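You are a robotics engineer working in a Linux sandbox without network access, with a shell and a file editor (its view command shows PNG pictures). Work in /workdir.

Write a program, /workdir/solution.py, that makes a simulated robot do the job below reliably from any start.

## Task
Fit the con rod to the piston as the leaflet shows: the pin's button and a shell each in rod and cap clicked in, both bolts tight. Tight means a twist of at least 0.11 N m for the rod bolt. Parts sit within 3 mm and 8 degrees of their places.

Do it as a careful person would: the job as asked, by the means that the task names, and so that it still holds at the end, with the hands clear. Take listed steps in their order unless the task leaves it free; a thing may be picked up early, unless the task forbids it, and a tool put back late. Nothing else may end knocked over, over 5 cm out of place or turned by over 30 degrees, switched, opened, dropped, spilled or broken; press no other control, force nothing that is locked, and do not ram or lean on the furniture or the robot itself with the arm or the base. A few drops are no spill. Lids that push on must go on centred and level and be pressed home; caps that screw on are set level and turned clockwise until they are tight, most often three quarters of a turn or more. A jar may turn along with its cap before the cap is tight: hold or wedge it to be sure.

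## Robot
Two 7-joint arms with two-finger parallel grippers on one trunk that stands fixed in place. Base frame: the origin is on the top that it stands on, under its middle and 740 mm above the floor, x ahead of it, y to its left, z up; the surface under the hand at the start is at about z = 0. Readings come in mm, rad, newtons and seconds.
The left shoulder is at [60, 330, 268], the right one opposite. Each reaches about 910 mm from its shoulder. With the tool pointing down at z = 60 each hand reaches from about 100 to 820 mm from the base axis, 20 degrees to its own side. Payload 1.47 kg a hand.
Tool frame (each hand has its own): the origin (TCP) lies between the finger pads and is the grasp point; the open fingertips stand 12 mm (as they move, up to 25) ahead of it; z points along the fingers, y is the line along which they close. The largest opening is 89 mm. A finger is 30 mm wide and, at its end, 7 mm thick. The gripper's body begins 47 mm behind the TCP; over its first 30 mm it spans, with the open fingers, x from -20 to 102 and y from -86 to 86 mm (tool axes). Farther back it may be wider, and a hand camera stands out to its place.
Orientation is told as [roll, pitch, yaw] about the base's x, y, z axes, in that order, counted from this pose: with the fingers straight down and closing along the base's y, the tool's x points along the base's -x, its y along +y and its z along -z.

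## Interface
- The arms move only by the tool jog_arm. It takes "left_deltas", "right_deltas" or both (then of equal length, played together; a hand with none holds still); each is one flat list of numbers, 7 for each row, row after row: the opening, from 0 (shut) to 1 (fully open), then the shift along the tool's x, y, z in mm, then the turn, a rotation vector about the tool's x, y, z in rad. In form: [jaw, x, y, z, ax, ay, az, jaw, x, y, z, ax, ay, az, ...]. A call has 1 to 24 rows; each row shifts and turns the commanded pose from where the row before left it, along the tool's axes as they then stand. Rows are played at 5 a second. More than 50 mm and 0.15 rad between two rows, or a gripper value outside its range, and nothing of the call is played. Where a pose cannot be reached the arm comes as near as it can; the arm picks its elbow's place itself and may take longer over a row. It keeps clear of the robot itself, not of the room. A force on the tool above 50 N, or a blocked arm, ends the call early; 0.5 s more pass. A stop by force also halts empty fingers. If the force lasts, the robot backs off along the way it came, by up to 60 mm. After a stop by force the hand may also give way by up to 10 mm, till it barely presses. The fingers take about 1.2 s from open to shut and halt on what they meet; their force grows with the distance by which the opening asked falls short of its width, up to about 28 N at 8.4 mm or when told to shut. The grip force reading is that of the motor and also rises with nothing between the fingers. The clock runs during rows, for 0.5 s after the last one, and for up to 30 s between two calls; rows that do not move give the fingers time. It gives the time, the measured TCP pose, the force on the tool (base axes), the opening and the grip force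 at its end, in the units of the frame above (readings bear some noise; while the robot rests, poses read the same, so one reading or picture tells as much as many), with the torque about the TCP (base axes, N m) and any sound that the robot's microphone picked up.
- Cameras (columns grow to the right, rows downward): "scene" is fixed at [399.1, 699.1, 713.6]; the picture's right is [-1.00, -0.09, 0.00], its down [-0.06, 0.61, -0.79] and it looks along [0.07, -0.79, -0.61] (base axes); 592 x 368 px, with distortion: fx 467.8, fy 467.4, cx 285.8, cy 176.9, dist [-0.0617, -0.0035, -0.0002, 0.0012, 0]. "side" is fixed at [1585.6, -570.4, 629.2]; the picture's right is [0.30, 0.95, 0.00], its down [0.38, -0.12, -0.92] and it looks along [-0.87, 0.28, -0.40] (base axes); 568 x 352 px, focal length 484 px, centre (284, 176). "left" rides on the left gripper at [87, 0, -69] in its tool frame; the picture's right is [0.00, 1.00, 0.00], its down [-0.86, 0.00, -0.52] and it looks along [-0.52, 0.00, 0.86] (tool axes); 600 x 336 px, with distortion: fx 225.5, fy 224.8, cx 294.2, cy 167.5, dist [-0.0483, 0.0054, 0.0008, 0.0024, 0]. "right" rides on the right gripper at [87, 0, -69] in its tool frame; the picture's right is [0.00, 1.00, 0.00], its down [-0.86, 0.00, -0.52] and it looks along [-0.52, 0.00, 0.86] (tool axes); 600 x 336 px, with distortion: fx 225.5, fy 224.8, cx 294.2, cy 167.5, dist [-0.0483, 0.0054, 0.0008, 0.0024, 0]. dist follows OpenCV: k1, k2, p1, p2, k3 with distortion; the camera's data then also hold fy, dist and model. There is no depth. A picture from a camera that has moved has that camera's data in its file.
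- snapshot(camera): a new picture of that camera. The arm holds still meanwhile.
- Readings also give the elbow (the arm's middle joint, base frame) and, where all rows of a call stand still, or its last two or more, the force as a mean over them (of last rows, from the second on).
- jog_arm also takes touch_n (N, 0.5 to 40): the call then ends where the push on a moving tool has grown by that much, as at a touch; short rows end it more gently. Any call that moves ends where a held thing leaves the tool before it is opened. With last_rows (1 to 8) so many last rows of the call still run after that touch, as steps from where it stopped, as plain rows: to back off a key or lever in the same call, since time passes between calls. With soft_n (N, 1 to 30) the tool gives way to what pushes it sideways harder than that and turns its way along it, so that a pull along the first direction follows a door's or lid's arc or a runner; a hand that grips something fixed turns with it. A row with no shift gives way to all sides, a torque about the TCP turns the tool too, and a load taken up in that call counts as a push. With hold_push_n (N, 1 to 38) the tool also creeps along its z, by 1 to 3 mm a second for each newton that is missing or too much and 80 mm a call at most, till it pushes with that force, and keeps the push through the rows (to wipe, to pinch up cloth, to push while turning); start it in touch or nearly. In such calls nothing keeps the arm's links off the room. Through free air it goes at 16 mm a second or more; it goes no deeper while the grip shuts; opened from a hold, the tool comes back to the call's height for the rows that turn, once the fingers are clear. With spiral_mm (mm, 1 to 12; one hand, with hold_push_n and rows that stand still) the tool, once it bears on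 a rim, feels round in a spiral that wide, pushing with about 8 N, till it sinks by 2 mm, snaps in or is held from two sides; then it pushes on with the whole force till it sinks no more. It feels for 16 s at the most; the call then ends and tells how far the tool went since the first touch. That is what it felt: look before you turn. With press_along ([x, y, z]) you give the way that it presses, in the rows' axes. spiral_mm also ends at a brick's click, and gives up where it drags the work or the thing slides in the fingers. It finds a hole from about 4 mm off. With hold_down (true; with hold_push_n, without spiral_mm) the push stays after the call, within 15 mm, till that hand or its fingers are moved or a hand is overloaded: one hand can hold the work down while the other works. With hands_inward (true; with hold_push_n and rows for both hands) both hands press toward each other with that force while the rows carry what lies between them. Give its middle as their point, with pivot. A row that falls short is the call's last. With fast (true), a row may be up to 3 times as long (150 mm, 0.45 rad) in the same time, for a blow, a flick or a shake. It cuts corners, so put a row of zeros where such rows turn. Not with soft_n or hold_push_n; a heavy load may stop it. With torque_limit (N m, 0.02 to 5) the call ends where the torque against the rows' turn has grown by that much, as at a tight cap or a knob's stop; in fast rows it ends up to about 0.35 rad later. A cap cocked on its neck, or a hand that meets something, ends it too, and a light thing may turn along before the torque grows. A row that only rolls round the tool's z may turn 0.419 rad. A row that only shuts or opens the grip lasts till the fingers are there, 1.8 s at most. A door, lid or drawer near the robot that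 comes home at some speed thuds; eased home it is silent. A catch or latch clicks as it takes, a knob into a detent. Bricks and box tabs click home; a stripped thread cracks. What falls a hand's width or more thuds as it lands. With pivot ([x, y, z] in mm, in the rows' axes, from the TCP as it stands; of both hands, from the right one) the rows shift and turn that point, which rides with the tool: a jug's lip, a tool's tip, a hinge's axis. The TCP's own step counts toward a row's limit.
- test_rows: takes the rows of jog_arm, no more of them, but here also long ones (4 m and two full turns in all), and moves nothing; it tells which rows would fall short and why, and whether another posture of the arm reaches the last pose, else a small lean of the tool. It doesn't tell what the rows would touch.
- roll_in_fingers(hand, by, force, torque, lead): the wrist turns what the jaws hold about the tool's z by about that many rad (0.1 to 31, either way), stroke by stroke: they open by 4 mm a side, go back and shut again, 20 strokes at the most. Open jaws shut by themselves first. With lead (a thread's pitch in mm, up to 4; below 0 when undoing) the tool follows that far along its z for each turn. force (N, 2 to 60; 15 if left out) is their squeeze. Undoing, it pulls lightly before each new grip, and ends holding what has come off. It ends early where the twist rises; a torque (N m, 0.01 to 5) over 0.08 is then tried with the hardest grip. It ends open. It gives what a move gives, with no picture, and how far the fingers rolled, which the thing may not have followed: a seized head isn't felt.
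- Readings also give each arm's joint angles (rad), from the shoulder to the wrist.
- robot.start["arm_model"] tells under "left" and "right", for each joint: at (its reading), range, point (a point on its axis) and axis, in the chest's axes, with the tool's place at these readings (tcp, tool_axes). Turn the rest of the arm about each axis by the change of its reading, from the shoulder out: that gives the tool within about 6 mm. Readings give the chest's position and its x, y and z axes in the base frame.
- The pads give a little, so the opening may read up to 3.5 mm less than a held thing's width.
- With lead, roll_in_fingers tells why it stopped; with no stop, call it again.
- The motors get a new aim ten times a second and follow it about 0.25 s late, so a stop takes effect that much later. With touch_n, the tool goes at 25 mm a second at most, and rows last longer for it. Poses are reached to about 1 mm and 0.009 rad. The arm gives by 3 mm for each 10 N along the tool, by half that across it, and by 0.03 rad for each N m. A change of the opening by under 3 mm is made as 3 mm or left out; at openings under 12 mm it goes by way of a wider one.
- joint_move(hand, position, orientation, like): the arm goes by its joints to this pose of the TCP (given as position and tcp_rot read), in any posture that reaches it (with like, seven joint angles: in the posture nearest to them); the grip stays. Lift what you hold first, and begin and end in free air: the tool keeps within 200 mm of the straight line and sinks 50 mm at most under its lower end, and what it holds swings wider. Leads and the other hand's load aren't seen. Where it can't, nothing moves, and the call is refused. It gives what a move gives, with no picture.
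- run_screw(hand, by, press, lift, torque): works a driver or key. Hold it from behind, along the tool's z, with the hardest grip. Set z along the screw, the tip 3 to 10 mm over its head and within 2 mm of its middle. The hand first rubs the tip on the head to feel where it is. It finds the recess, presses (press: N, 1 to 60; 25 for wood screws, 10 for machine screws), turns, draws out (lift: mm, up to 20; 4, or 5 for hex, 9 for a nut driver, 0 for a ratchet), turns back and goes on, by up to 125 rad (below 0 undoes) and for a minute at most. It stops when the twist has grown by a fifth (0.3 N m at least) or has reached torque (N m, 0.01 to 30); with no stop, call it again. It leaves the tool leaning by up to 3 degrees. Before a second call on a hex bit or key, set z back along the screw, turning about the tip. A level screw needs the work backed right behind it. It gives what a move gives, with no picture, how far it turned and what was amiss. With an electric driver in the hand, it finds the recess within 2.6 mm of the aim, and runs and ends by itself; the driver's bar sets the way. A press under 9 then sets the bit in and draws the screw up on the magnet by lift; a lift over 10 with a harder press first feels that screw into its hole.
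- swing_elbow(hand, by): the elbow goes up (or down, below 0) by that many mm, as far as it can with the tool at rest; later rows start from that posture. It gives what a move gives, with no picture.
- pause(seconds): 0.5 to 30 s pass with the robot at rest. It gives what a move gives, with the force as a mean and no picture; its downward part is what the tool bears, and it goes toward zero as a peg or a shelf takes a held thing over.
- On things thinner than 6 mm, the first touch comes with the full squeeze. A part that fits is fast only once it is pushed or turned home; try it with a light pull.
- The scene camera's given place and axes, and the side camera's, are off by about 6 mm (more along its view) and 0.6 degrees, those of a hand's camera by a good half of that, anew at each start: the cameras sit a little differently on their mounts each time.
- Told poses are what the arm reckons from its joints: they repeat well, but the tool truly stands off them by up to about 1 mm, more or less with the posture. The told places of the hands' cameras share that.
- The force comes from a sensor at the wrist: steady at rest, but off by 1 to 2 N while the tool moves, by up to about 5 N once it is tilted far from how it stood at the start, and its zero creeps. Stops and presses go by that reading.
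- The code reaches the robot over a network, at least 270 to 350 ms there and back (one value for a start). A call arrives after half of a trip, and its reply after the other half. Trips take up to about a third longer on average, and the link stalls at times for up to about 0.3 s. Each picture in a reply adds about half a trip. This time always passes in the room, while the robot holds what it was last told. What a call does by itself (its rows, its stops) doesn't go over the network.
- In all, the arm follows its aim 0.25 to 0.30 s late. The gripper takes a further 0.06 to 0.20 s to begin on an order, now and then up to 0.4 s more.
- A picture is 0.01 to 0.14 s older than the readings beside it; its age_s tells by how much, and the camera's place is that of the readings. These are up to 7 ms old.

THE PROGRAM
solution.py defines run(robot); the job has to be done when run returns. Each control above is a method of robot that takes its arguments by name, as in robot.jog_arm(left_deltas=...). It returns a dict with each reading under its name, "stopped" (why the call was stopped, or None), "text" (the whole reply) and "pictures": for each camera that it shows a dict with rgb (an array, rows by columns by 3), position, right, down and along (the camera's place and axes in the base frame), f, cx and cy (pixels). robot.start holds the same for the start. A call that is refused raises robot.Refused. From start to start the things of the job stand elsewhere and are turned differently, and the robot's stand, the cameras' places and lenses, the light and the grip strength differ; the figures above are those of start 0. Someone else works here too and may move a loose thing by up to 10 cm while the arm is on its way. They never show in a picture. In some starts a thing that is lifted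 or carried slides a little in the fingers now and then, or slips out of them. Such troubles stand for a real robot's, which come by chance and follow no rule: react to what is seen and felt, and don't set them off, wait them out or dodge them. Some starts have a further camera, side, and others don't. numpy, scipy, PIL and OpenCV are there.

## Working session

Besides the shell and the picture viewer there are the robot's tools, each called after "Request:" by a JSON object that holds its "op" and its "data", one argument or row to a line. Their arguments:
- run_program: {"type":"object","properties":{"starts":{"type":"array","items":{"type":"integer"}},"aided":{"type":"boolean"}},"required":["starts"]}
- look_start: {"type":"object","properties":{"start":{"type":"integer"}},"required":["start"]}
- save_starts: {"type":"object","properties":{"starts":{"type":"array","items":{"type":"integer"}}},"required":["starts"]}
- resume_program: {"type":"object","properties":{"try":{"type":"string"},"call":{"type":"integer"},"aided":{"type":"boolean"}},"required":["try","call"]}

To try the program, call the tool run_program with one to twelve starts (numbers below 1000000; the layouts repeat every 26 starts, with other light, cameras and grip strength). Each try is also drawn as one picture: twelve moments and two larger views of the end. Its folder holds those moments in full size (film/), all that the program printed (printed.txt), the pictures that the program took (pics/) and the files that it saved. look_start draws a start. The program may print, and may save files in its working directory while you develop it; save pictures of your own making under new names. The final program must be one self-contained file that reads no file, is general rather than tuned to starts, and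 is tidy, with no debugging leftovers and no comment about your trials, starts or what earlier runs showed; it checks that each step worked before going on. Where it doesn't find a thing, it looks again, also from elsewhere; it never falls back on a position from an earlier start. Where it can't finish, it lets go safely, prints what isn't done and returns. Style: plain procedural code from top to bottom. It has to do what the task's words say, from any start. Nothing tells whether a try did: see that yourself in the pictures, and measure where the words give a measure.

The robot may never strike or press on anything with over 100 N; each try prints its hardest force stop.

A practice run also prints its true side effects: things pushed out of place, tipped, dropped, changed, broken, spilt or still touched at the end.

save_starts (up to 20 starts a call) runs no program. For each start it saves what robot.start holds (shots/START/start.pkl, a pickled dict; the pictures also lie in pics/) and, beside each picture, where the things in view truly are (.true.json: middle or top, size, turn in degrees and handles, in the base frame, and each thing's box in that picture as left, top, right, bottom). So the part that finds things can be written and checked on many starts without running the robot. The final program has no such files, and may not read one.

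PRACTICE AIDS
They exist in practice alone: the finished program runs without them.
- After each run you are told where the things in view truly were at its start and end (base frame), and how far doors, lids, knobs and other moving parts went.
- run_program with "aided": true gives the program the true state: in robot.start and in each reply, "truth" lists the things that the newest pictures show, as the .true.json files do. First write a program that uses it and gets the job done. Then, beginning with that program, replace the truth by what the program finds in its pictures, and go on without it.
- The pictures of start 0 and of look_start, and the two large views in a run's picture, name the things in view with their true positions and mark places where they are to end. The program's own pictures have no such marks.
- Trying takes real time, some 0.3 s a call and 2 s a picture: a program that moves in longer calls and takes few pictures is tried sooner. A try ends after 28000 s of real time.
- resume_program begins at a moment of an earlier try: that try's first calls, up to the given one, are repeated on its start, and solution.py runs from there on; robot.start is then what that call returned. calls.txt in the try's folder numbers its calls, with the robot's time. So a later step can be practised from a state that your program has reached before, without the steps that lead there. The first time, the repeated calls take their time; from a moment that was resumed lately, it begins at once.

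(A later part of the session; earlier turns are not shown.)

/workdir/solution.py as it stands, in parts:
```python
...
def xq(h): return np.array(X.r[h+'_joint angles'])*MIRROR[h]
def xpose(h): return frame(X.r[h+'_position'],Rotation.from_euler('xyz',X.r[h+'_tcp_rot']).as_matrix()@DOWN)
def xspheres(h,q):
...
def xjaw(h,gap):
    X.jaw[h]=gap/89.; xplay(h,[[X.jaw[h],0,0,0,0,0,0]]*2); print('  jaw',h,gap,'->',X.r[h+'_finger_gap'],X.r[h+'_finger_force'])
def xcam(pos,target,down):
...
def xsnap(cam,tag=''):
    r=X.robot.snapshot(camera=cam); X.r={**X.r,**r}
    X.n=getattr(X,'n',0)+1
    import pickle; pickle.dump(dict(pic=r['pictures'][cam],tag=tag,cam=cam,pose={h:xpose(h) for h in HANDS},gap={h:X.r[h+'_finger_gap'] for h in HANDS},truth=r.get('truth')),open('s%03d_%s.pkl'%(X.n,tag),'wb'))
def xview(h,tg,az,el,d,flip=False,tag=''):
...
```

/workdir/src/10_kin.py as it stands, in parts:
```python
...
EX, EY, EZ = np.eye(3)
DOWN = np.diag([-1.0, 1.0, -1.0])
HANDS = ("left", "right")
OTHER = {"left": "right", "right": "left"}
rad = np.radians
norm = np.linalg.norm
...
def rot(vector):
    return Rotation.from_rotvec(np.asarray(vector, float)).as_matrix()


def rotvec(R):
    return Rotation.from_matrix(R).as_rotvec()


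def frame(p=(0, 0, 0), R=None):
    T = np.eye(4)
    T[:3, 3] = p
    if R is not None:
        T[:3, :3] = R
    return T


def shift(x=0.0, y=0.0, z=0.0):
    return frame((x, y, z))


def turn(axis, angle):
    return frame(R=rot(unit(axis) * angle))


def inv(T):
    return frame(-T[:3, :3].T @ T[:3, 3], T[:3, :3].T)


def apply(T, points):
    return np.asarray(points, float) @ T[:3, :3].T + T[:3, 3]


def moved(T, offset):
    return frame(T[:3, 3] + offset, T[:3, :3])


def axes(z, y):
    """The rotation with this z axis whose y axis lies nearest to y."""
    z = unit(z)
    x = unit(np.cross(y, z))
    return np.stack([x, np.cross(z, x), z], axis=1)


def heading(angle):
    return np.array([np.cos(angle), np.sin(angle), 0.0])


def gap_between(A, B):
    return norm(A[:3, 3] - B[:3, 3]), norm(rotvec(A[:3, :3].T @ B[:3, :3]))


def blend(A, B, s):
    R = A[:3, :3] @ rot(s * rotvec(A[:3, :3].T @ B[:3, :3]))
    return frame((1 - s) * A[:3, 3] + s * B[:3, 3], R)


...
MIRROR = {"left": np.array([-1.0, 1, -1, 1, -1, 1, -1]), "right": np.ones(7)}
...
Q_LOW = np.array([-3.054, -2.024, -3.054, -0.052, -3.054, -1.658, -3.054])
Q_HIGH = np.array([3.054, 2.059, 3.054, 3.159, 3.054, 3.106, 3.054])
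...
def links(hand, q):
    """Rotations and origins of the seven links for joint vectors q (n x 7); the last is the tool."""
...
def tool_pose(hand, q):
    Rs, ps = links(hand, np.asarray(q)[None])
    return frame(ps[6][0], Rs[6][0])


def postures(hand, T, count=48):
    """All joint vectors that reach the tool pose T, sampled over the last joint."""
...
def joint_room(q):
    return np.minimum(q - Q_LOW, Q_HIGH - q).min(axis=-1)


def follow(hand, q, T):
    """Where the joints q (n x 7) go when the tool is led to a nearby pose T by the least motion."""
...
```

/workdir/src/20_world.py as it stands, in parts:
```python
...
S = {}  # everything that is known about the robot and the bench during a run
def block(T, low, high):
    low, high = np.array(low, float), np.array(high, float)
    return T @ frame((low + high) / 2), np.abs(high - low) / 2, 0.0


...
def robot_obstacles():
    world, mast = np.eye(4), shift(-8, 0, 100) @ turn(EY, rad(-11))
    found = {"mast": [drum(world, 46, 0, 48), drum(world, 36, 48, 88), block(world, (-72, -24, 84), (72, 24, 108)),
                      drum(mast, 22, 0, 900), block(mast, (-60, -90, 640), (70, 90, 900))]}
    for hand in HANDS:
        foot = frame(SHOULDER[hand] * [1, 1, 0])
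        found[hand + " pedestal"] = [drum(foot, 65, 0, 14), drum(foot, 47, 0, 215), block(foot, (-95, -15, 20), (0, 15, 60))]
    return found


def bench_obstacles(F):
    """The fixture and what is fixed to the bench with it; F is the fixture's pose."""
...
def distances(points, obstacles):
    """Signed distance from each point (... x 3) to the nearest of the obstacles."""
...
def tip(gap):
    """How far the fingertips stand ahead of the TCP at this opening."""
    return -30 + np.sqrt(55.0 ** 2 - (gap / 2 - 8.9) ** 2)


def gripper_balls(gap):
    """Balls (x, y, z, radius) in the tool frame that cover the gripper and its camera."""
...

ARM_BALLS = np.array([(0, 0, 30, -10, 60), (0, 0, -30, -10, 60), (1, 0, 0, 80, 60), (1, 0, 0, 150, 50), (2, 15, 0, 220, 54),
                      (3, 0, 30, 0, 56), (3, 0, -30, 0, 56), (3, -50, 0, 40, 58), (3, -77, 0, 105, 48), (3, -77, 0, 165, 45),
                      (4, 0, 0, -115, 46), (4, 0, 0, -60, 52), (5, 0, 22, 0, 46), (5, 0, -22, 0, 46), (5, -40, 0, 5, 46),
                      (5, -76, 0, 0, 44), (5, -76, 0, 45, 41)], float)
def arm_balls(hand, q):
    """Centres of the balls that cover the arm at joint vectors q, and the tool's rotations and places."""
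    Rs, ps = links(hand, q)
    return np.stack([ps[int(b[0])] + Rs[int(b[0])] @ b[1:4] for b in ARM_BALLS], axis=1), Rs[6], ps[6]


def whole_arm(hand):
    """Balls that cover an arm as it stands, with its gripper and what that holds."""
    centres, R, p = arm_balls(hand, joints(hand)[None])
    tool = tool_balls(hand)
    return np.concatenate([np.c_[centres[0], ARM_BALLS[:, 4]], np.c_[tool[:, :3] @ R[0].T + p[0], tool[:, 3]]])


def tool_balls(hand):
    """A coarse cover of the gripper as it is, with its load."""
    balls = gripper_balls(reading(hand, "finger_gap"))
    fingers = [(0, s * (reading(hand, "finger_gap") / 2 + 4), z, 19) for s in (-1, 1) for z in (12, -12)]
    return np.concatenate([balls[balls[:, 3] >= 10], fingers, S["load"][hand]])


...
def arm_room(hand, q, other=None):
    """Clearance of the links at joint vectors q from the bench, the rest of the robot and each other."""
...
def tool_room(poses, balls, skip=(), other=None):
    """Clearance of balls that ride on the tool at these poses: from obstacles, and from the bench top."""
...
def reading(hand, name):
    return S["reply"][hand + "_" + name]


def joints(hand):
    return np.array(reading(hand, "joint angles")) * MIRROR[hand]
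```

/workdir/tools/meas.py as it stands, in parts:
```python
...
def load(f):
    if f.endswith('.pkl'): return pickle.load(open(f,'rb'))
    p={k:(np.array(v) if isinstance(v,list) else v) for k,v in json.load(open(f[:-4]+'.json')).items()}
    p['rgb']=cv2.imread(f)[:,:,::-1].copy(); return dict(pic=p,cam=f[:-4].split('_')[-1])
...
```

View /workdir/v/a.png

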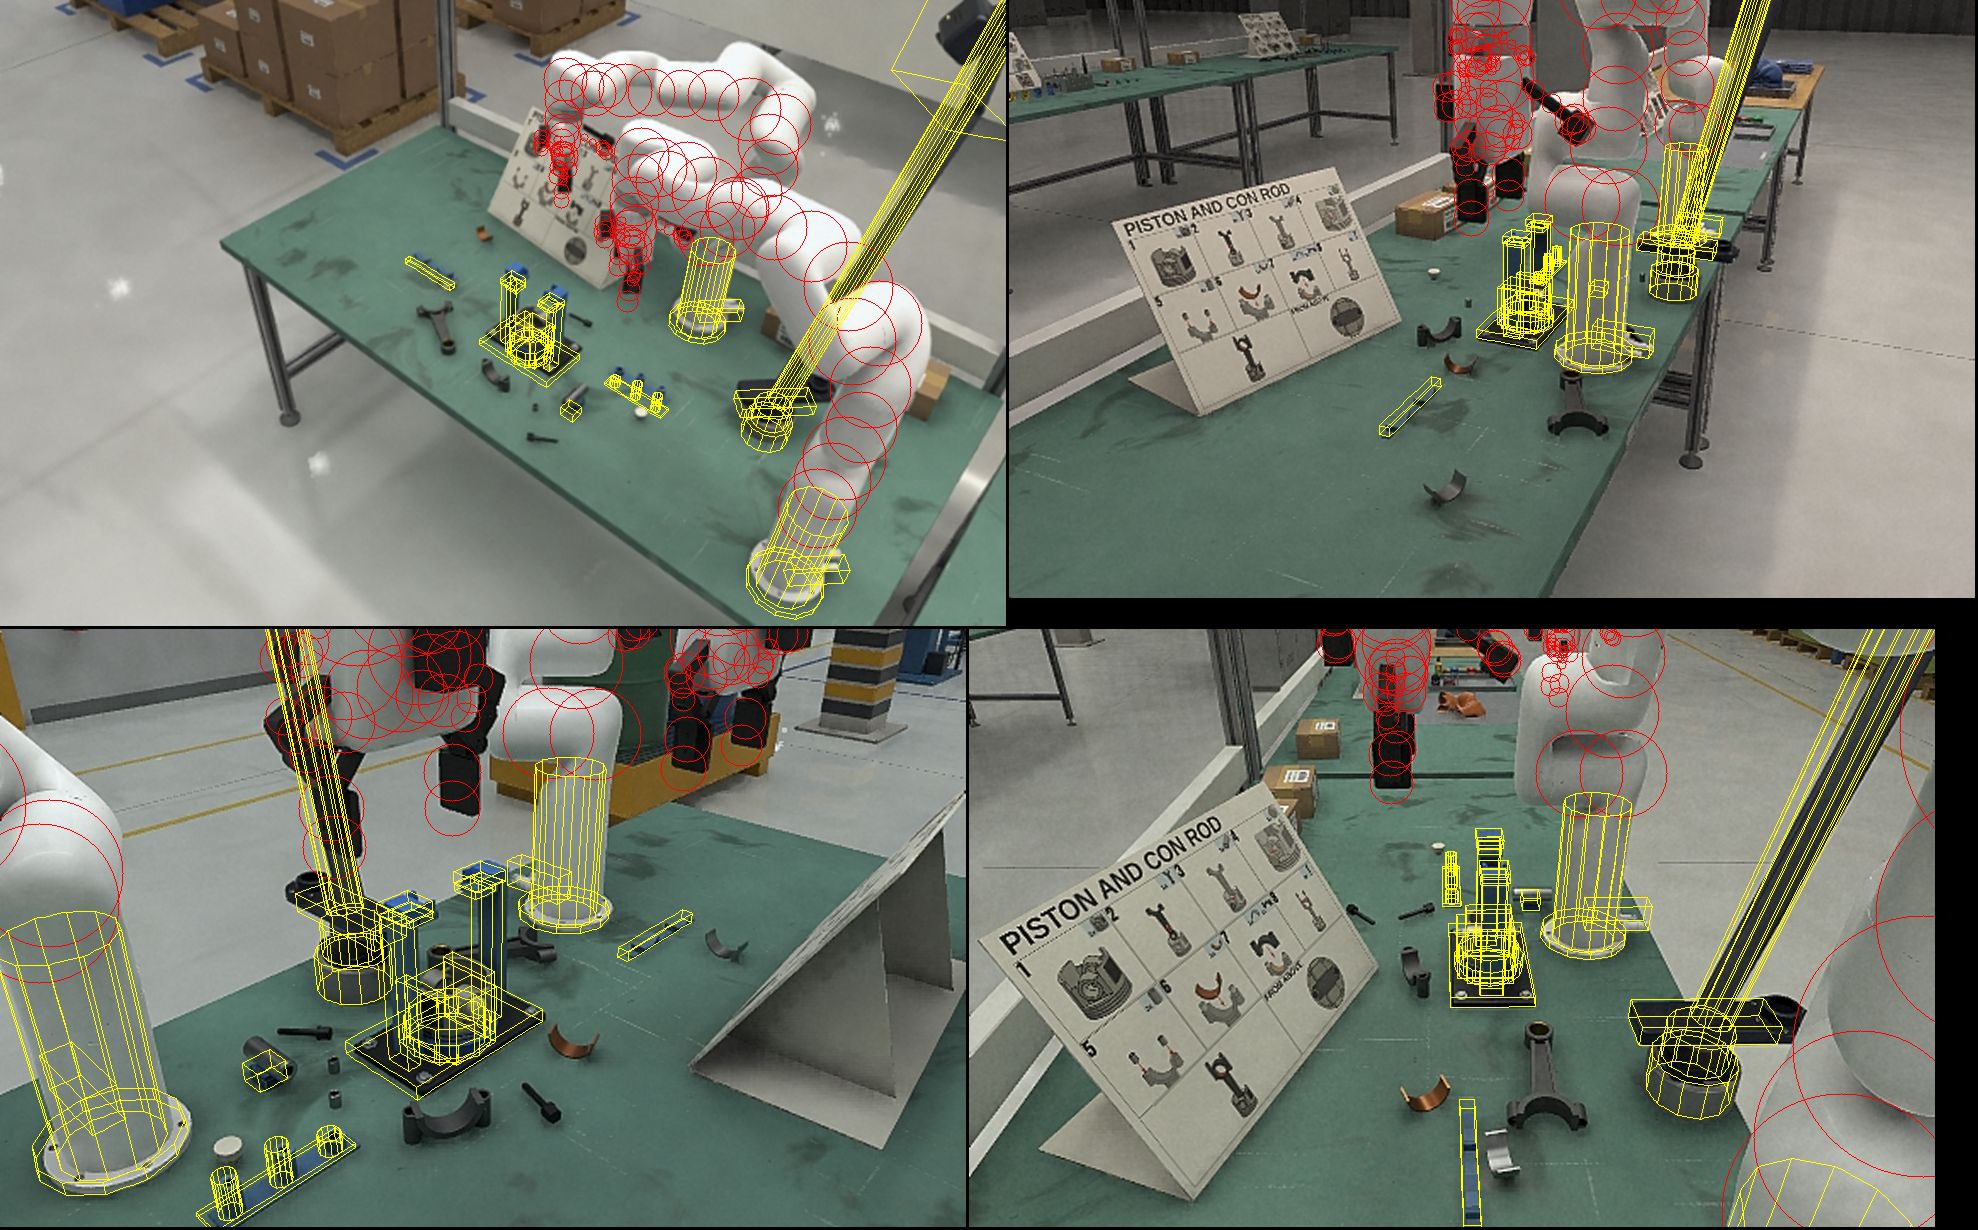

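```bash
cd /workdir; python3 - <<'EOF'
import pickle,numpy as np
for s,h in ((11,'right'),(21,'left'),(15,'left'),(2,'right')):
    d=pickle.load(open(f'shots/{s}/start.pkl','rb')); q=np.array(d[h+'_joint angles']); q1=q[0]*(1 if h=='right' else -1); print(s,h,q,'y1',-np.sin(q1),np.cos(q1))
EOF
cat > src/30_motion.py <<'EOF'


# ----------------------------------------------------------------------------------------------
# Moving the arms
# ----------------------------------------------------------------------------------------------
FULL_GAP = 89.0
RANDOM = np.random.default_rng(0)


class Trouble(Exception):
    """A step did not work and has to be looked at again."""


def pose(hand):
    return frame(reading(hand, "position"), Rotation.from_euler("xyz", reading(hand, "tcp_rot")).as_matrix() @ DOWN)


def force(hand):
    return np.array(reading(hand, "contact_force"))


def call(name, **given):
    S["reply"] = getattr(S["robot"], name)(**given)
    return S["reply"]


def rest(seconds=0.5):
    call("pause", seconds=seconds)


def commanded(hand):
    """The pose that the hand was last told, or the measured one if a stop has changed that."""
    aim, now = S["aim"][hand], pose(hand)
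    off, askew = gap_between(aim, now)
    return frame(aim[:3, 3] if off < 1.0 else now[:3, 3], aim[:3, :3] if askew < 0.011 else now[:3, :3])


def rows_between(hand, A, B, step, twist=0.12):
    distance, angle = gap_between(A, B)
    count = max(1, int(np.ceil(max(distance / step, angle / twist))))
    stations = [blend(A, B, s) for s in np.linspace(0, 1, count + 1)]
    steps = [inv(a) @ b for a, b in zip(stations, stations[1:])]
    return [np.r_[S["jaw"][hand], D[:3, 3], rotvec(D[:3, :3])] for D in steps]


def play(hand, rows, **options):
    """Plays rows and tells why they stopped, or None."""
    for first in range(0, len(rows), 24):
        stopped = call("jog_arm", **{hand + "_deltas": np.ravel(rows[first:first + 24]).tolist()}, **options)["stopped"]
        if stopped:
            S["aim"][hand] = pose(hand)
            return stopped
    return None


def line(hand, *poses, step=20.0, **options):
    """Leads the tool straight through the poses and tells why it stopped, or None."""
    path = [commanded(hand), *poses]
    S["aim"][hand] = poses[-1]
    return play(hand, [row for A, B in zip(path, path[1:]) for row in rows_between(hand, A, B, step)], **options)


def glide(hand, *poses, step=20.0):
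    """A straight move through free air, which has to arrive."""
    stopped = line(hand, *poses, step=step)
    if stopped or gap_between(pose(hand), poses[-1])[0] > 4:
        raise Trouble(f"the {hand} hand did not arrive ({stopped})")


def settle(hand, T, point=(0, 0, 0)):
    """Trims the hand's place until a point that rides on it stands where the pose T puts it."""
    for _ in range(2):
        error = apply(T, point) - apply(pose(hand), point)
        if not 0.35 < norm(error) < 4:
            return
        play(hand, [np.r_[S["jaw"][hand], error @ T[:3, :3], 0, 0, 0]])


def set_gap(hand, gap):
    """Drives the fingers to an opening and gives the opening that they came to."""
    S["jaw"][hand] = float(np.clip(gap / FULL_GAP, 0, 1))
    play(hand, [np.r_[S["jaw"][hand], np.zeros(6)]] * 2)
    return reading(hand, "finger_gap")


def dense(poses, step, twist):
    found = [poses[0]]
    for A, B in zip(poses, poses[1:]):
        distance, angle = gap_between(A, B)
        count = max(1, int(np.ceil(max(distance / step, angle / twist))))
        found += [blend(A, B, s) for s in np.linspace(0, 1, count + 1)[1:]]
    return found


def course(hand, poses, start=None):
    """Costs and postures at the first pose from which the arm can lead the tool through all of them, best first."""
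    other = S["parked"][OTHER[hand]]
    first = q = postures(hand, poses[0], 72) if start is None else start[None]
    cost = np.zeros(len(q))
    for T in dense(poses, 45, 0.25):
        if not len(q):
            break
        q, arrived = follow(hand, q, T)
        room, free = arm_room(hand, q, other), joint_room(q)
        strain = (2 * np.maximum(1 - room / 40, 0) ** 2 + 2 * np.maximum(1 - free / 0.45, 0) ** 2
                  + 3 * np.maximum(1.0 - q[:, 3], 0) + 3 * np.maximum(0.35 - np.abs(np.sin(q[:, 5])), 0)
                  + np.maximum(1 - (links(hand, q)[1][3][:, 2] - 200) / 250, 0))
        good = arrived & (room > 0) & (free > 0.06)
        first, q, cost = first[good], q[good], np.maximum(cost, strain)[good]
    cost = cost + 0.04 * np.abs(first - joints(hand)).sum(axis=1)
    order = np.argsort(cost)
    return cost[order], first[order]


def joint_path(hand, goal):
    """Joint vectors that lead from where the arm stands to the goal with room to spare, or None."""
    other, balls = whole_arm(OTHER[hand]), tool_balls(hand)

    def rooms(q):
        Rs, ps = links(hand, q)
        poses = np.tile(np.eye(4), (len(q), 1, 1))
        poses[:, :3, :3], poses[:, :3, 3] = Rs[6], ps[6]
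        return arm_room(hand, q, other), np.minimum(*tool_room(poses, balls, other=other)), ps[6]

    ends = np.array([joints(hand), goal])
    arm_ends, tool_ends, places = rooms(ends)

    def reach(a, b):
        """The share of the way from a to b that is free."""
        shares = np.linspace(0, 1, int(np.abs(b - a).max() / 0.035) + 2)
        q = a + shares[:, None] * (b - a)
        arm, tool, place = rooms(q)
        bad = arm < np.minimum((arm_ends - 1 + 10 * np.abs(q[:, None] - ends).max(axis=2)).min(axis=1), 12)
        bad |= tool < np.minimum((tool_ends - 2 + 0.2 * cdist(place, places)).min(axis=1), 35)
        return shares[max(bad.argmax() - 3, 0)] if bad.any() else 1.0

    trees = [[[q]] for q in ends]
    for tree in trees:
        for _ in range(4):
            q = tree[-1][-1]
            raised, arrived = follow(hand, q[None], moved(tool_pose(hand, q), 60 * EZ))
            if arrived[0] and joint_room(raised[0]) > 0.03 and reach(q, raised[0]) == 1:
                tree.append(tree[-1] + [raised[0]])
    path = next((a + b[::-1] for a in trees[0] for b in trees[1] if reach(a[-1], b[-1]) == 1), None)
    for attempt in range(500):
        if path:
            break
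        aim = ends[0] + RANDOM.uniform() * (ends[1] - ends[0]) + RANDOM.normal(size=7) * (0.5 + attempt / 200)
        aim, grown = np.clip(aim, Q_LOW + 0.1, Q_HIGH - 0.1), {}
        for side in (attempt % 2, 1 - attempt % 2):
            branch = min(trees[side], key=lambda b: norm(b[-1] - aim))
            share = reach(branch[-1], aim)
            if share == 0:
                break
            aim = branch[-1] + share * (aim - branch[-1])
            grown[side] = branch + [aim]
            trees[side].append(grown[side])
        if len(grown) == 2 and share == 1:
            path = grown[0] + grown[1][-2::-1]
    short = path and [path[0]]
    while path and len(path) > 1:
        path = path[next(i for i in range(len(path) - 1, 0, -1) if i == 1 or reach(path[0], path[i]) == 1):]
        short.append(path[0])
    return short


def swing(hand, a, b, depth=0):
    """One straight stretch in joint space, in pieces that the robot takes as they are."""
    places = links(hand, a + np.linspace(0, 1, 9)[:, None] * (b - a))[1][6]
    bulge = norm(places - np.linspace(places[0], places[-1], 9), axis=1).max()
    if np.abs(b - a).max() < 2.0 and bulge < 110 and places[:, 2].min() > min(places[0, 2], places[-1, 2]) - 25:
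        T = tool_pose(hand, b)
        try:
            call("joint_move", hand=hand, position=T[:3, 3].tolist(), like=(b * MIRROR[hand]).tolist(),
                 orientation=Rotation.from_matrix(T[:3, :3] @ DOWN).as_euler("xyz").tolist())
            S["aim"][hand] = T
            return not S["reply"]["stopped"] and np.abs(joints(hand) - b).max() < 0.45
        except S["robot"].Refused:
            if depth >= 2:
                return False
    return swing(hand, a, (a + b) / 2, depth + 1) and swing(hand, (a + b) / 2, b, depth + 1)


def go(hand, choices):
    """Takes the arm through free air to the first of these postures that it finds a way to."""
    for goal in choices[:12:3]:
        path = joint_path(hand, goal)
        if path and all(swing(hand, a, b) for a, b in zip(path, path[1:]) if np.abs(b - a).max() > 0.004):
            return
    raise Trouble(f"the {hand} arm found no way")
EOF
```

```text
11 right [-1.531 -0.264 -0.016  2.129 -0.005  1.276  1.595] y1 0.999208230691989 0.03978582307034373
21 left [-1.522 -0.253 -0.023  1.888 -0.007  1.504  1.597] y1 -0.9988096954581287 0.04877696442830525
15 left [ 0.937 -0.356 -0.281  2.053 -0.098  1.435 -2.454] y1 0.8057851049753396 0.5922080416541816
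2 right [-1.038 -0.487  0.48   2.264  0.225  1.326  2.48 ] y1 0.8613900625959535 0.507944052097216
```

```bash
cd /workdir; python3 - <<'EOF'
s=open('src/20_world.py').read()
s=s.replace("""ARM_BALLS = np.array([(0, 0, 30, -10, 60), (0, 0, -30, -10, 60), (1, 0, 0, 80, 60), (1, 0, 0, 150, 50), (2, 15, 0, 220, 54),
                      (3, 0, 30, 0, 56), (3, 0, -30, 0, 56),""","""ARM_BALLS = np.array([(0, 0, 0, -10, 54), (0, 0, 62, 0, 54), (1, 0, 55, 75, 56), (1, 0, 5, 135, 56), (2, 15, 0, 220, 54),
                      (3, 0, 40, 0, 56), (3, 0, -40, 0, 56),""")
s=s.replace("""    return np.stack([ps[int(b[0])] + Rs[int(b[0])] @ b[1:4] for b in ARM_BALLS], axis=1), Rs[6], ps[6]""",
"""    side = np.array([1, MIRROR[hand][0], 1])
    return np.stack([ps[int(b[0])] + Rs[int(b[0])] @ (b[1:4] * side) for b in ARM_BALLS], axis=1), Rs[6], ps[6]""")
s=s.replace("rad(-11)","rad(-13)").replace("(-72, -24, 84), (72, 24, 108)","(-92, -24, 84), (72, 24, 110)")
open('src/20_world.py','w').write(s)
EOF
cat > src/50_grasp.py <<'EOF'


# ----------------------------------------------------------------------------------------------
# Choosing a hand and a hold
# ----------------------------------------------------------------------------------------------
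def holds(point, closing, lead, depth, width, tilts, margin=8.0):
    """Ways to hold a part: dicts with its pose in the tool frame.

    The fingers close along `closing` on `width`, and come at `point` along `lead`, tilted about the closing
    axis. Their foremost edge or corner ends `depth` beyond that point. All this is in the part's frame."""
    found = []
    for tilt in tilts:
        for side in (1, -1):
            R = axes(rot(closing * rad(tilt)) @ lead, side * closing)
            way = lead @ R
            share = np.clip(way[0] / 0.35, -1, 1)
            corner = np.array([13 * share, 0, tip(width) - 2])
            ahead = 2 + 13 * abs(way[0]) * (1 - abs(share))
            tool = frame(np.asarray(point) + lead * (depth - ahead) - R @ corner, R)
            found.append({"part": inv(tool), "width": width, "open": min(width + 2 * margin, FULL_GAP), "tilt": tilt, "cost": 0.0})
    return found


def spins(count):
    return [turn(EZ, a) for a in np.arange(count) * 2 * np.pi / count]


def passage(poses, gaps, skip, hand=None):
    """A cost for leading the gripper through the poses with these openings; infinite if it does not fit."""
    stations = dense(poses, 12, 0.1)
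    balls = np.concatenate([gripper_balls(gap) for gap in gaps])
    fingers = balls[:, 3] < 5
    near, low = tool_room(stations, balls[fingers], skip)
    wide, body_low = tool_room(stations, balls[~fingers], skip, hand and S["parked"][OTHER[hand]])
    own = distances(np.asarray(stations)[:, None, :3, 3] + balls[:, :3] @ np.swapaxes(np.asarray(stations)[:, :3, :3], 1, 2),
                    sum(robot_obstacles().values(), [])) - balls[:, 3]
    wide = min(wide.min(), body_low.min(), own.min() - 5)
    if near.min() < 0.5 or low.min() < 0.8 or wide < 1.5:
        return np.inf
    return 1.5 * max(1 - near.min() / 6, 0) ** 2 + 2.5 * max(1 - wide / 18, 0) ** 2


def cheapest(hand, options):
    """The best of options (dicts with poses and a cost) for this arm, with its postures, or None."""
    best = None
    for option in sorted(options, key=lambda o: o["cost"]):
        if option["cost"] + 0.3 >= (best["cost"] if best else np.inf):
            break
        cost, q = course(hand, option["poses"])
        if len(q) and (not best or option["cost"] + cost[0] < best["cost"]):
            best = {**option, "cost": option["cost"] + cost[0], "postures": q, "hand": hand}
    return best
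EOF
cat > dev.py <<'EOF'

# ---------------- development helpers (not part of the final program)
import time,pickle
np.set_printoptions(precision=2,suppress=True,linewidth=170)
CAM_NOM=frame([87.,0,-69],Rotation.from_matrix(np.array([[0,1,0],[-0.8555,0,-0.5179],[-0.5179,0,0.8555]]).T).as_matrix())
def tr(name,r=None): return [t for t in (r or S['reply']).get('truth',[]) if name in t['name']]
def show(name,tag=''):
    for t in tr(name): print('   TRUTH',tag,t['name'],apply(inv(S['F']),t['centre']).round(1),'yaw',t['yaw'],'tilt',t['tilt'])
def st(h,tag=''):
    print('  ',tag,'pos',apply(inv(S['F']),pose(h)[:3,3]).round(1),'f',(force(h)@S['F'][:3,:3]).round(1),'gap',reading(h,'finger_gap'),'t',S['reply']['clock'],'|',S['reply']['stopped'],'|',[l for l in S['reply']['text'].split('\n') if not l.startswith(('clock','left_','right_','chest','left joints','right joints','stopped'))])
def xinit(robot,F=None):
    S.update(robot=robot,reply=robot.start,load={h:np.zeros((0,4)) for h in HANDS})
    S['jaw']={h:(reading(h,'finger_gap')/89 if reading(h,'finger_force')<5 else 0.0) for h in HANDS}
    S['aim']={h:pose(h) for h in HANDS}
    S['F']=F if F is not None else frame([382.3,-183.8,0],rot(EZ*rad(135)))
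    S['obstacles']={**robot_obstacles(),**bench_obstacles(S['F'])}
    S['obstacles']['leaflet']=[block(frame([357,-551,0],rot(EZ*rad(137))),(-210,-97,0),(210,97,265))]
    S['parked']={h:whole_arm(h) for h in HANDS}
def goto(h,*poses):
    S['parked']={k:whole_arm(k) for k in HANDS}
    c,q=course(h,list(poses))
    if not len(q): raise Trouble('no posture')
    go(h,q)
def xsnap(cam,tag=''):
    r=S['robot'].snapshot(camera=cam); S['n']=S.get('n',0)+1
    if 'truth' in r: S['reply']={**S['reply'],'truth':r['truth']}
    pickle.dump(dict(pic=r['pictures'][cam],tag=tag,cam=cam,pose={h:pose(h) for h in HANDS},gap={h:reading(h,'finger_gap') for h in HANDS},truth=r.get('truth')),open('s%03d_%s.pkl'%(S['n'],tag),'wb'))
def xcam(tg,az,el,d,flip=False):
    a,e=rad(az),rad(el); hz=heading(a); dirv=hz*np.cos(e)+EZ*np.sin(e); up=EZ*np.cos(e)-hz*np.sin(e)
    return frame(np.array(tg)+dirv*d,axes(-dirv,-up if flip else up))@inv(CAM_NOM)
def choose(hs,Ts,Gs,pre,skip=(),hands=HANDS):
    best=None; S['parked']={k:whole_arm(k) for k in HANDS}
    for H in hs:
        picks=[];places=[]
        for T in Ts:
            P=T@inv(H['part'])
            if P[2,2]>-0.25: continue
            poses=[P@shift(z=-80),P,moved(P,70*EZ)]
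            picks.append(dict(poses=poses,cost=passage(poses,(H['open'],),skip)+0.5*(1+P[2,2])))
        for G in Gs:
            P=G@inv(H['part'])
            if P[2,2]>0.05: continue
            poses=[moved(P,o) for o in pre]+[P]
            places.append(dict(poses=poses,cost=passage(poses,(H['width']+6,),skip)+0.5*(1+P[2,2])))
        for h in hands:
            a=cheapest(h,picks); b=a and cheapest(h,places)
            if b and (not best or a['cost']+b['cost']<best[0]): best=(a['cost']+b['cost'],h,H,a,b)
    print('choose',best and (round(best[0],2),best[1],best[2]['tilt'],best[2]['part'][:3,3]))
    return best[1:]
def xpick(h,H,a,tag):
    go(h,a['postures']); xsnap(h,tag+'_look'); set_gap(h,H['open']); glide(h,a['poses'][1]); settle(h,a['poses'][1]); st(h,'at part')
    set_gap(h,0); st(h,'shut'); glide(h,a['poses'][2]); st(h,'lifted'); xsnap(h,tag+'_held')
EOF
cat > exp.py <<'EOF'
def run(robot):
    xinit(robot); F=S['F']; V=F[:3,1]; t0=time.time()
    goto('left',frame([350,350,400],DOWN))
    d=heading(rad(38-90)); T=frame(np.array([558,-296,12.])+79*d,axes(d,-EZ))
    hs=holds((0,0,-78),EX,EY,9.5,24,(-30,-40,-50))
    G=F@shift(z=194)
    h,H,a,b=choose(hs,[T],[G,G@turn(EZ,np.pi)],[130*EZ,45*EZ],hands=('right',)); print(time.time()-t0)
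    xpick(h,H,a,'rod'); show('con rod')
    S['load'][h]=np.c_[apply(H['part'],[(0,0,-140),(0,0,-100),(0,0,-60),(-25,0,-15),(25,0,-15)]),[22,20,20,28,28]]
    go(h,b['postures']); xsnap(h,'rod_over'); show('con rod'); st(h)
    glide(h,b['poses'][1]); settle(h,b['poses'][1]); xsnap(h,'rod_pre'); show('con rod'); st(h)
    line(h,moved(b['poses'][2],-4*EZ),step=4,touch_n=6); st(h,'down'); show('con rod'); xsnap(h,'rod_in')
    print('want',apply(inv(F),b['poses'][2][:3,3]))
    set_gap(h,34); st(h,'open'); show('con rod'); glide(h,pose(h)@shift(z=-70)); S['load'][h]=np.zeros((0,4)); xsnap(h,'rod_done'); show('con rod'); show('piston')
    S['obstacles']['rod']=[block(G,(-16,-12,-158),(16,12,-25)),block(G,(-43,-12,-33),(43,12,0))]
    goto(h,frame([350,-420,420],DOWN))
    h='left'
    goto(h,xcam(apply(F,(0,-33,54)),45,50,150)); xsnap(h,'bore')
    T=F@frame((180,-80,26),axes(EY,EZ)); G=F@frame((0,-18,54),axes(EY,EZ))
    hs=holds((0,0,-31),EX,-EY,9,24,(0,))
    h,H,a,b=choose(hs,[T],[G],[-50*V+150*EZ,-50*V],skip=('holders',),hands=('left',))
    xpick(h,H,a,'pin'); show('gudgeon')
    go(h,b['postures']); glide(h,b['poses'][1]); settle(h,b['poses'][1]); xsnap(h,'pin_pre'); show('gudgeon'); st(h)
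    line(h,b['poses'][2],step=3,touch_n=6); st(h,'in'); xsnap(h,'pin_in'); show('gudgeon'); show('piston'); show('con rod')
    print('want',apply(inv(F),b['poses'][2][:3,3]),time.time()-t0)
EOF
cat src/10_kin.py src/20_world.py src/30_motion.py src/50_grasp.py dev.py exp.py > solution.py
cat > tools/dry.py <<'EOF'
# kinematic dry run of solution.py against a fake robot
import runpy,pickle,sys,numpy as np
g=runpy.run_path('/workdir/solution.py')
class Fake:
    class Refused(Exception): pass
    def __init__(s,n):
        s.start=pickle.load(open(f'/workdir/shots/{n}/start.pkl','rb')); s.q={h:np.array(s.start[h+'_joint angles'])*g['MIRROR'][h] for h in g['HANDS']}; s.gap={h:88.8 for h in g['HANDS']}
    def rep(s):
        r=dict(stopped=None,text='',clock=0)
        for h,q in s.q.items():
            T=g['tool_pose'](h,q); r.update({h+'_position':T[:3,3].tolist(),h+'_tcp_rot':g['Rotation'].from_matrix(T[:3,:3]@g['DOWN']).as_euler('xyz').tolist(),h+'_joint angles':(q*g['MIRROR'][h]).tolist(),h+'_finger_gap':s.gap[h],h+'_finger_force':0,h+'_contact_force':[0,0,0],h+'_ft_torque':[0,0,0]})
        return r
    def joint_move(s,hand,like,**k): s.q[hand]=np.array(like)*g['MIRROR'][hand]; return s.rep()
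    def pause(s,**k): return s.rep()
    def roll_in_fingers(s,**k): return s.rep()
    def snapshot(s,camera): return dict(pictures={camera:s.start['pictures'][camera]})
    def jog_arm(s,**k):
        for h in s.q:
            T=g['tool_pose'](h,s.q[h])
            for r in np.reshape(k.get(h+'_deltas',[]),(-1,7)):
                T=T@g['frame'](r[1:4],g['rot'](r[4:])); s.q[h]=g['follow'](h,s.q[h][None],T)[0][0]; s.gap[h]=max(r[0]*89,12)
        return s.rep()
import os; os.makedirs('/tmp/dry',exist_ok=True); os.chdir('/tmp/dry')
g['run'](Fake(int(sys.argv[1])))
EOF
python3 tools/dry.py 0 2>&1 | tail -30
```

```text
choose (np.float64(1.83), 'right', -30, array([ 76.8 ,   0.  , -22.58]))
0.17640161514282227
   at part pos [-204.8  -44.8   30.8] f [0. 0. 0.] gap 40.0 t 0 | None | ['']
   shut pos [-204.8  -44.8   30.8] f [0. 0. 0.] gap 12 t 0 | None | ['']
   lifted pos [-204.8  -44.8  100.8] f [0. 0. 0.] gap 12 t 0 | None | ['']
    pos [  0.  -18.8 246.2] f [0. 0. 0.] gap 12 t 0 | None | ['']
    pos [  0.  -18.8 161.2] f [0. 0. 0.] gap 12 t 0 | None | ['']
   down pos [  0.  -18.8 112.2] f [0. 0. 0.] gap 12 t 0 | None | ['']
want [  0.   -18.84 116.2 ]
   open pos [  0.  -18.8 112.2] f [0. 0. 0.] gap 34.0 t 0 | None | ['']
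choose None
Traceback (most recent call last):
  File "/workdir/tools/dry.py", line 24, in <module>
    g['run'](Fake(int(sys.argv[1])))
    ~~~~~~~~^^^^^^^^^^^^^^^^^^^^^^^^
  File "/workdir/solution.py", line 629, in run
    h,H,a,b=choose(hs,[T],[G],[-50*V+150*EZ,-50*V],skip=('holders',),hands=('left',))
            ~~~~~~^^^^^^^^^^^^^^^^^^^^^^^^^^^^^^^^^^^^^^^^^^^^^^^^^^^^^^^^^^^^^^^^^^^
  File "/workdir/solution.py", line 605, in choose
    return best[1:]
           ~~~~^^^^
TypeError: 'NoneType' object is not subscriptable
```

```bash
cd /workdir; sed -i 's/holds((0,0,-31),EX,-EY,9,24,(0,))/holds((0,0,-40),EX,-EY,11,24,(-25,25))/; s/G=F@frame((0,-18,54)/G=F@frame((0,-23,54)/; s/\[-50\*V+150\*EZ,-50\*V\]/[-60*V+100*EZ,-45*V]/' exp.py; cat src/10_kin.py src/20_world.py src/30_motion.py src/50_grasp.py dev.py exp.py > solution.py; python3 tools/dry.py 0 2>&1 | tail -9
```

```text
want [  0.   -18.84 116.2 ]
   open pos [  0.  -18.8 112.2] f [0. 0. 0.] gap 34.0 t 0 | None | ['']
choose (np.float64(0.34), 'left', -25, array([-27.06,   0.  ,  31.66]))
   at part pos [ 180.  -117.9   43.3] f [0. 0. 0.] gap 40.0 t 0 | None | ['']
   shut pos [ 180.  -117.9   43.3] f [0. 0. 0.] gap 12 t 0 | None | ['']
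   lifted pos [ 180.  -117.9  113.3] f [0. 0. 0.] gap 12 t 0 | None | ['']
    pos [   0.  -105.9   71.3] f [0. 0. 0.] gap 12 t 0 | None | ['']
   in pos [  0.  -60.9  71.3] f [0. 0. 0.] gap 12 t 0 | None | ['']
want [  0.   -60.9   71.26] 0.5237550735473633
```

Request:
{"op": "run_program", "data": {
  "starts": [0],
  "aided": true
}}

```text
start 0: the program ran to its end; ended at 72 s after 44 calls; force stops 0; side effects: pr pin is still touched; picture: runs/008_start0/film.png
truly, at the start (base frame, mm): con rod middle [558.0, -296.0, 12.0], turned 38.0 degrees; gudgeon pin middle [312.0, 0.0, 26.0], turned 135.0 degrees; rod cap middle [756.0, -351.0, 17.0], turned 142.0 degrees; ring dowel middle [226.0, -247.0, 8.0], turned 140.0 degrees; ring dowel middle [98.0, 160.0, 8.0], turned 62.0 degrees; pin button middle [392.0, -16.0, 10.0], turned -61.0 degrees; copper bearing shell middle [462.0, -362.0, 13.0], turned 91.0 degrees; bright bearing shell middle [493.0, -473.0, 13.0], turned 122.0 degrees; rod bolt middle [286.0, -64.0, 6.0], turned -26.0 degrees; rod bolt middle [485.0, -121.0, 6.0], turned 53.0 degrees; leaflet middle [357.0, -551.0, 133.0], turned 137.0 degrees; slipper piston middle [382.0, -184.0, 45.0], turned 135.0 degrees
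truly, at the end (base frame, mm): con rod middle [383.0, -184.0, 115.0], turned -45.0 degrees; gudgeon pin middle [398.0, -168.0, 54.0], turned 135.0 degrees; rod cap middle [756.0, -351.0, 17.0], turned 142.0 degrees; ring dowel middle [226.0, -247.0, 8.0], turned 140.0 degrees; ring dowel middle [98.0, 160.0, 8.0], turned 62.0 degrees; pin button middle [392.0, -16.0, 10.0], turned -61.0 degrees; copper bearing shell middle [462.0, -362.0, 13.0], turned 91.0 degrees; bright bearing shell middle [493.0, -473.0, 13.0], turned 122.0 degrees; rod bolt middle [286.0, -64.0, 6.0], turned -26.0 degrees; rod bolt middle [485.0, -121.0, 6.0], turned 53.0 degrees; slipper piston middle [382.0, -184.0, 45.0], turned 135.0 degrees; leaflet middle [357.0, -551.0, 133.0], turned 137.0 degrees
choose (np.float64(1.83), 'right', -30, array([ 76.8 ,   0.  , -22.58]))
1.0591061115264893
   at part pos [-204.8  -44.5   30.7] f [ 0.1  0.4 -0.1] gap 39.6 t 12.4 | None | []
   shut pos [-204.9  -44.5   30.7] f [-0.   0.3  0.6] gap 26.5 t 14.3 | None | []
   lifted pos [-204.5  -43.8  100.6] f [ 0.2  0.5 -4.3] gap 26.5 t 16.1 | None | []
   TRUTH  con rod [-204.3  -44.2   82. ] yaw 38.0 tilt 90
   TRUTH  con rod [  0.1  -1.1 245. ] yaw -45.0 tilt 0
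    pos [ -0.4 -18.9 245.6] f [-0.1  0.1 -4.3] gap 26.5 t 21.0 | None | []
   TRUTH  con rod [  0.1  -1.1 160. ] yaw -45.0 tilt 0
    pos [ -0.3 -19.1 161.4] f [-0.1  0.2 -3.9] gap 26.5 t 25.6 | None | []
   down pos [ -0.1 -18.6 116.2] f [ 0.2  0.4 -3.5] gap 26.5 t 29.8 | stopped in row 13 (right hand): the force on the tool changed by as much as was asked; the commanded pose now lies on the row's line, as far along as the tool got | []
   TRUTH  con rod [ -0.6  -0.4 115. ] yaw -45.0 tilt 0
want [  0.   -18.84 116.2 ]
   open pos [ -0.1 -19.8 116.7] f [0.1 0.4 0.1] gap 33.6 t 31.8 | None | []
   TRUTH  con rod [ -0.6  -0.4 115. ] yaw -45.0 tilt 0
   TRUTH  con rod [ -0.6  -0.4 115. ] yaw -45.0 tilt 0
   TRUTH  slipper piston [ 0.8 -0.4 45. ] yaw 135.0 tilt 90
choose (np.float64(0.34), 'left', -25, array([-27.06,   0.  ,  31.66]))
   at part pos [ 179.9 -118.8   43.5] f [ 0.2  0.4 -0.1] gap 39.6 t 56.2 | None | []
   shut pos [ 179.9 -118.7   43.6] f [0.4 0.3 0.3] gap 23.9 t 58.1 | None | []
   lifted pos [ 179.3 -118.9  113.2] f [ 0.1  0.2 -1.8] gap 23.9 t 59.8 | None | []
   TRUTH  gudgeon pin [179.  -79.5  96. ] yaw 135.0 tilt 90
   TRUTH  gudgeon pin [ -0.6 -66.8  54. ] yaw 135.0 tilt 90
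    pos [  -0.3 -105.8   71.3] f [ 0.1  0.3 -1.6] gap 23.9 t 66.7 | None | []
   in pos [  0.4 -60.7  71.3] f [-0.   0.1 -1.5] gap 23.9 t 71.3 | None | []
   TRUTH  gudgeon pin [  0.1 -22.3  54. ] yaw 135.0 tilt 90
   TRUTH  slipper piston [ 0.1  0.4 45. ] yaw 135.0 tilt 90
   TRUTH  con rod [ -0.6  -0.4 115. ] yaw -45.0 tilt 0
want [  0.   -60.9   71.26] 37.56142997741699
```

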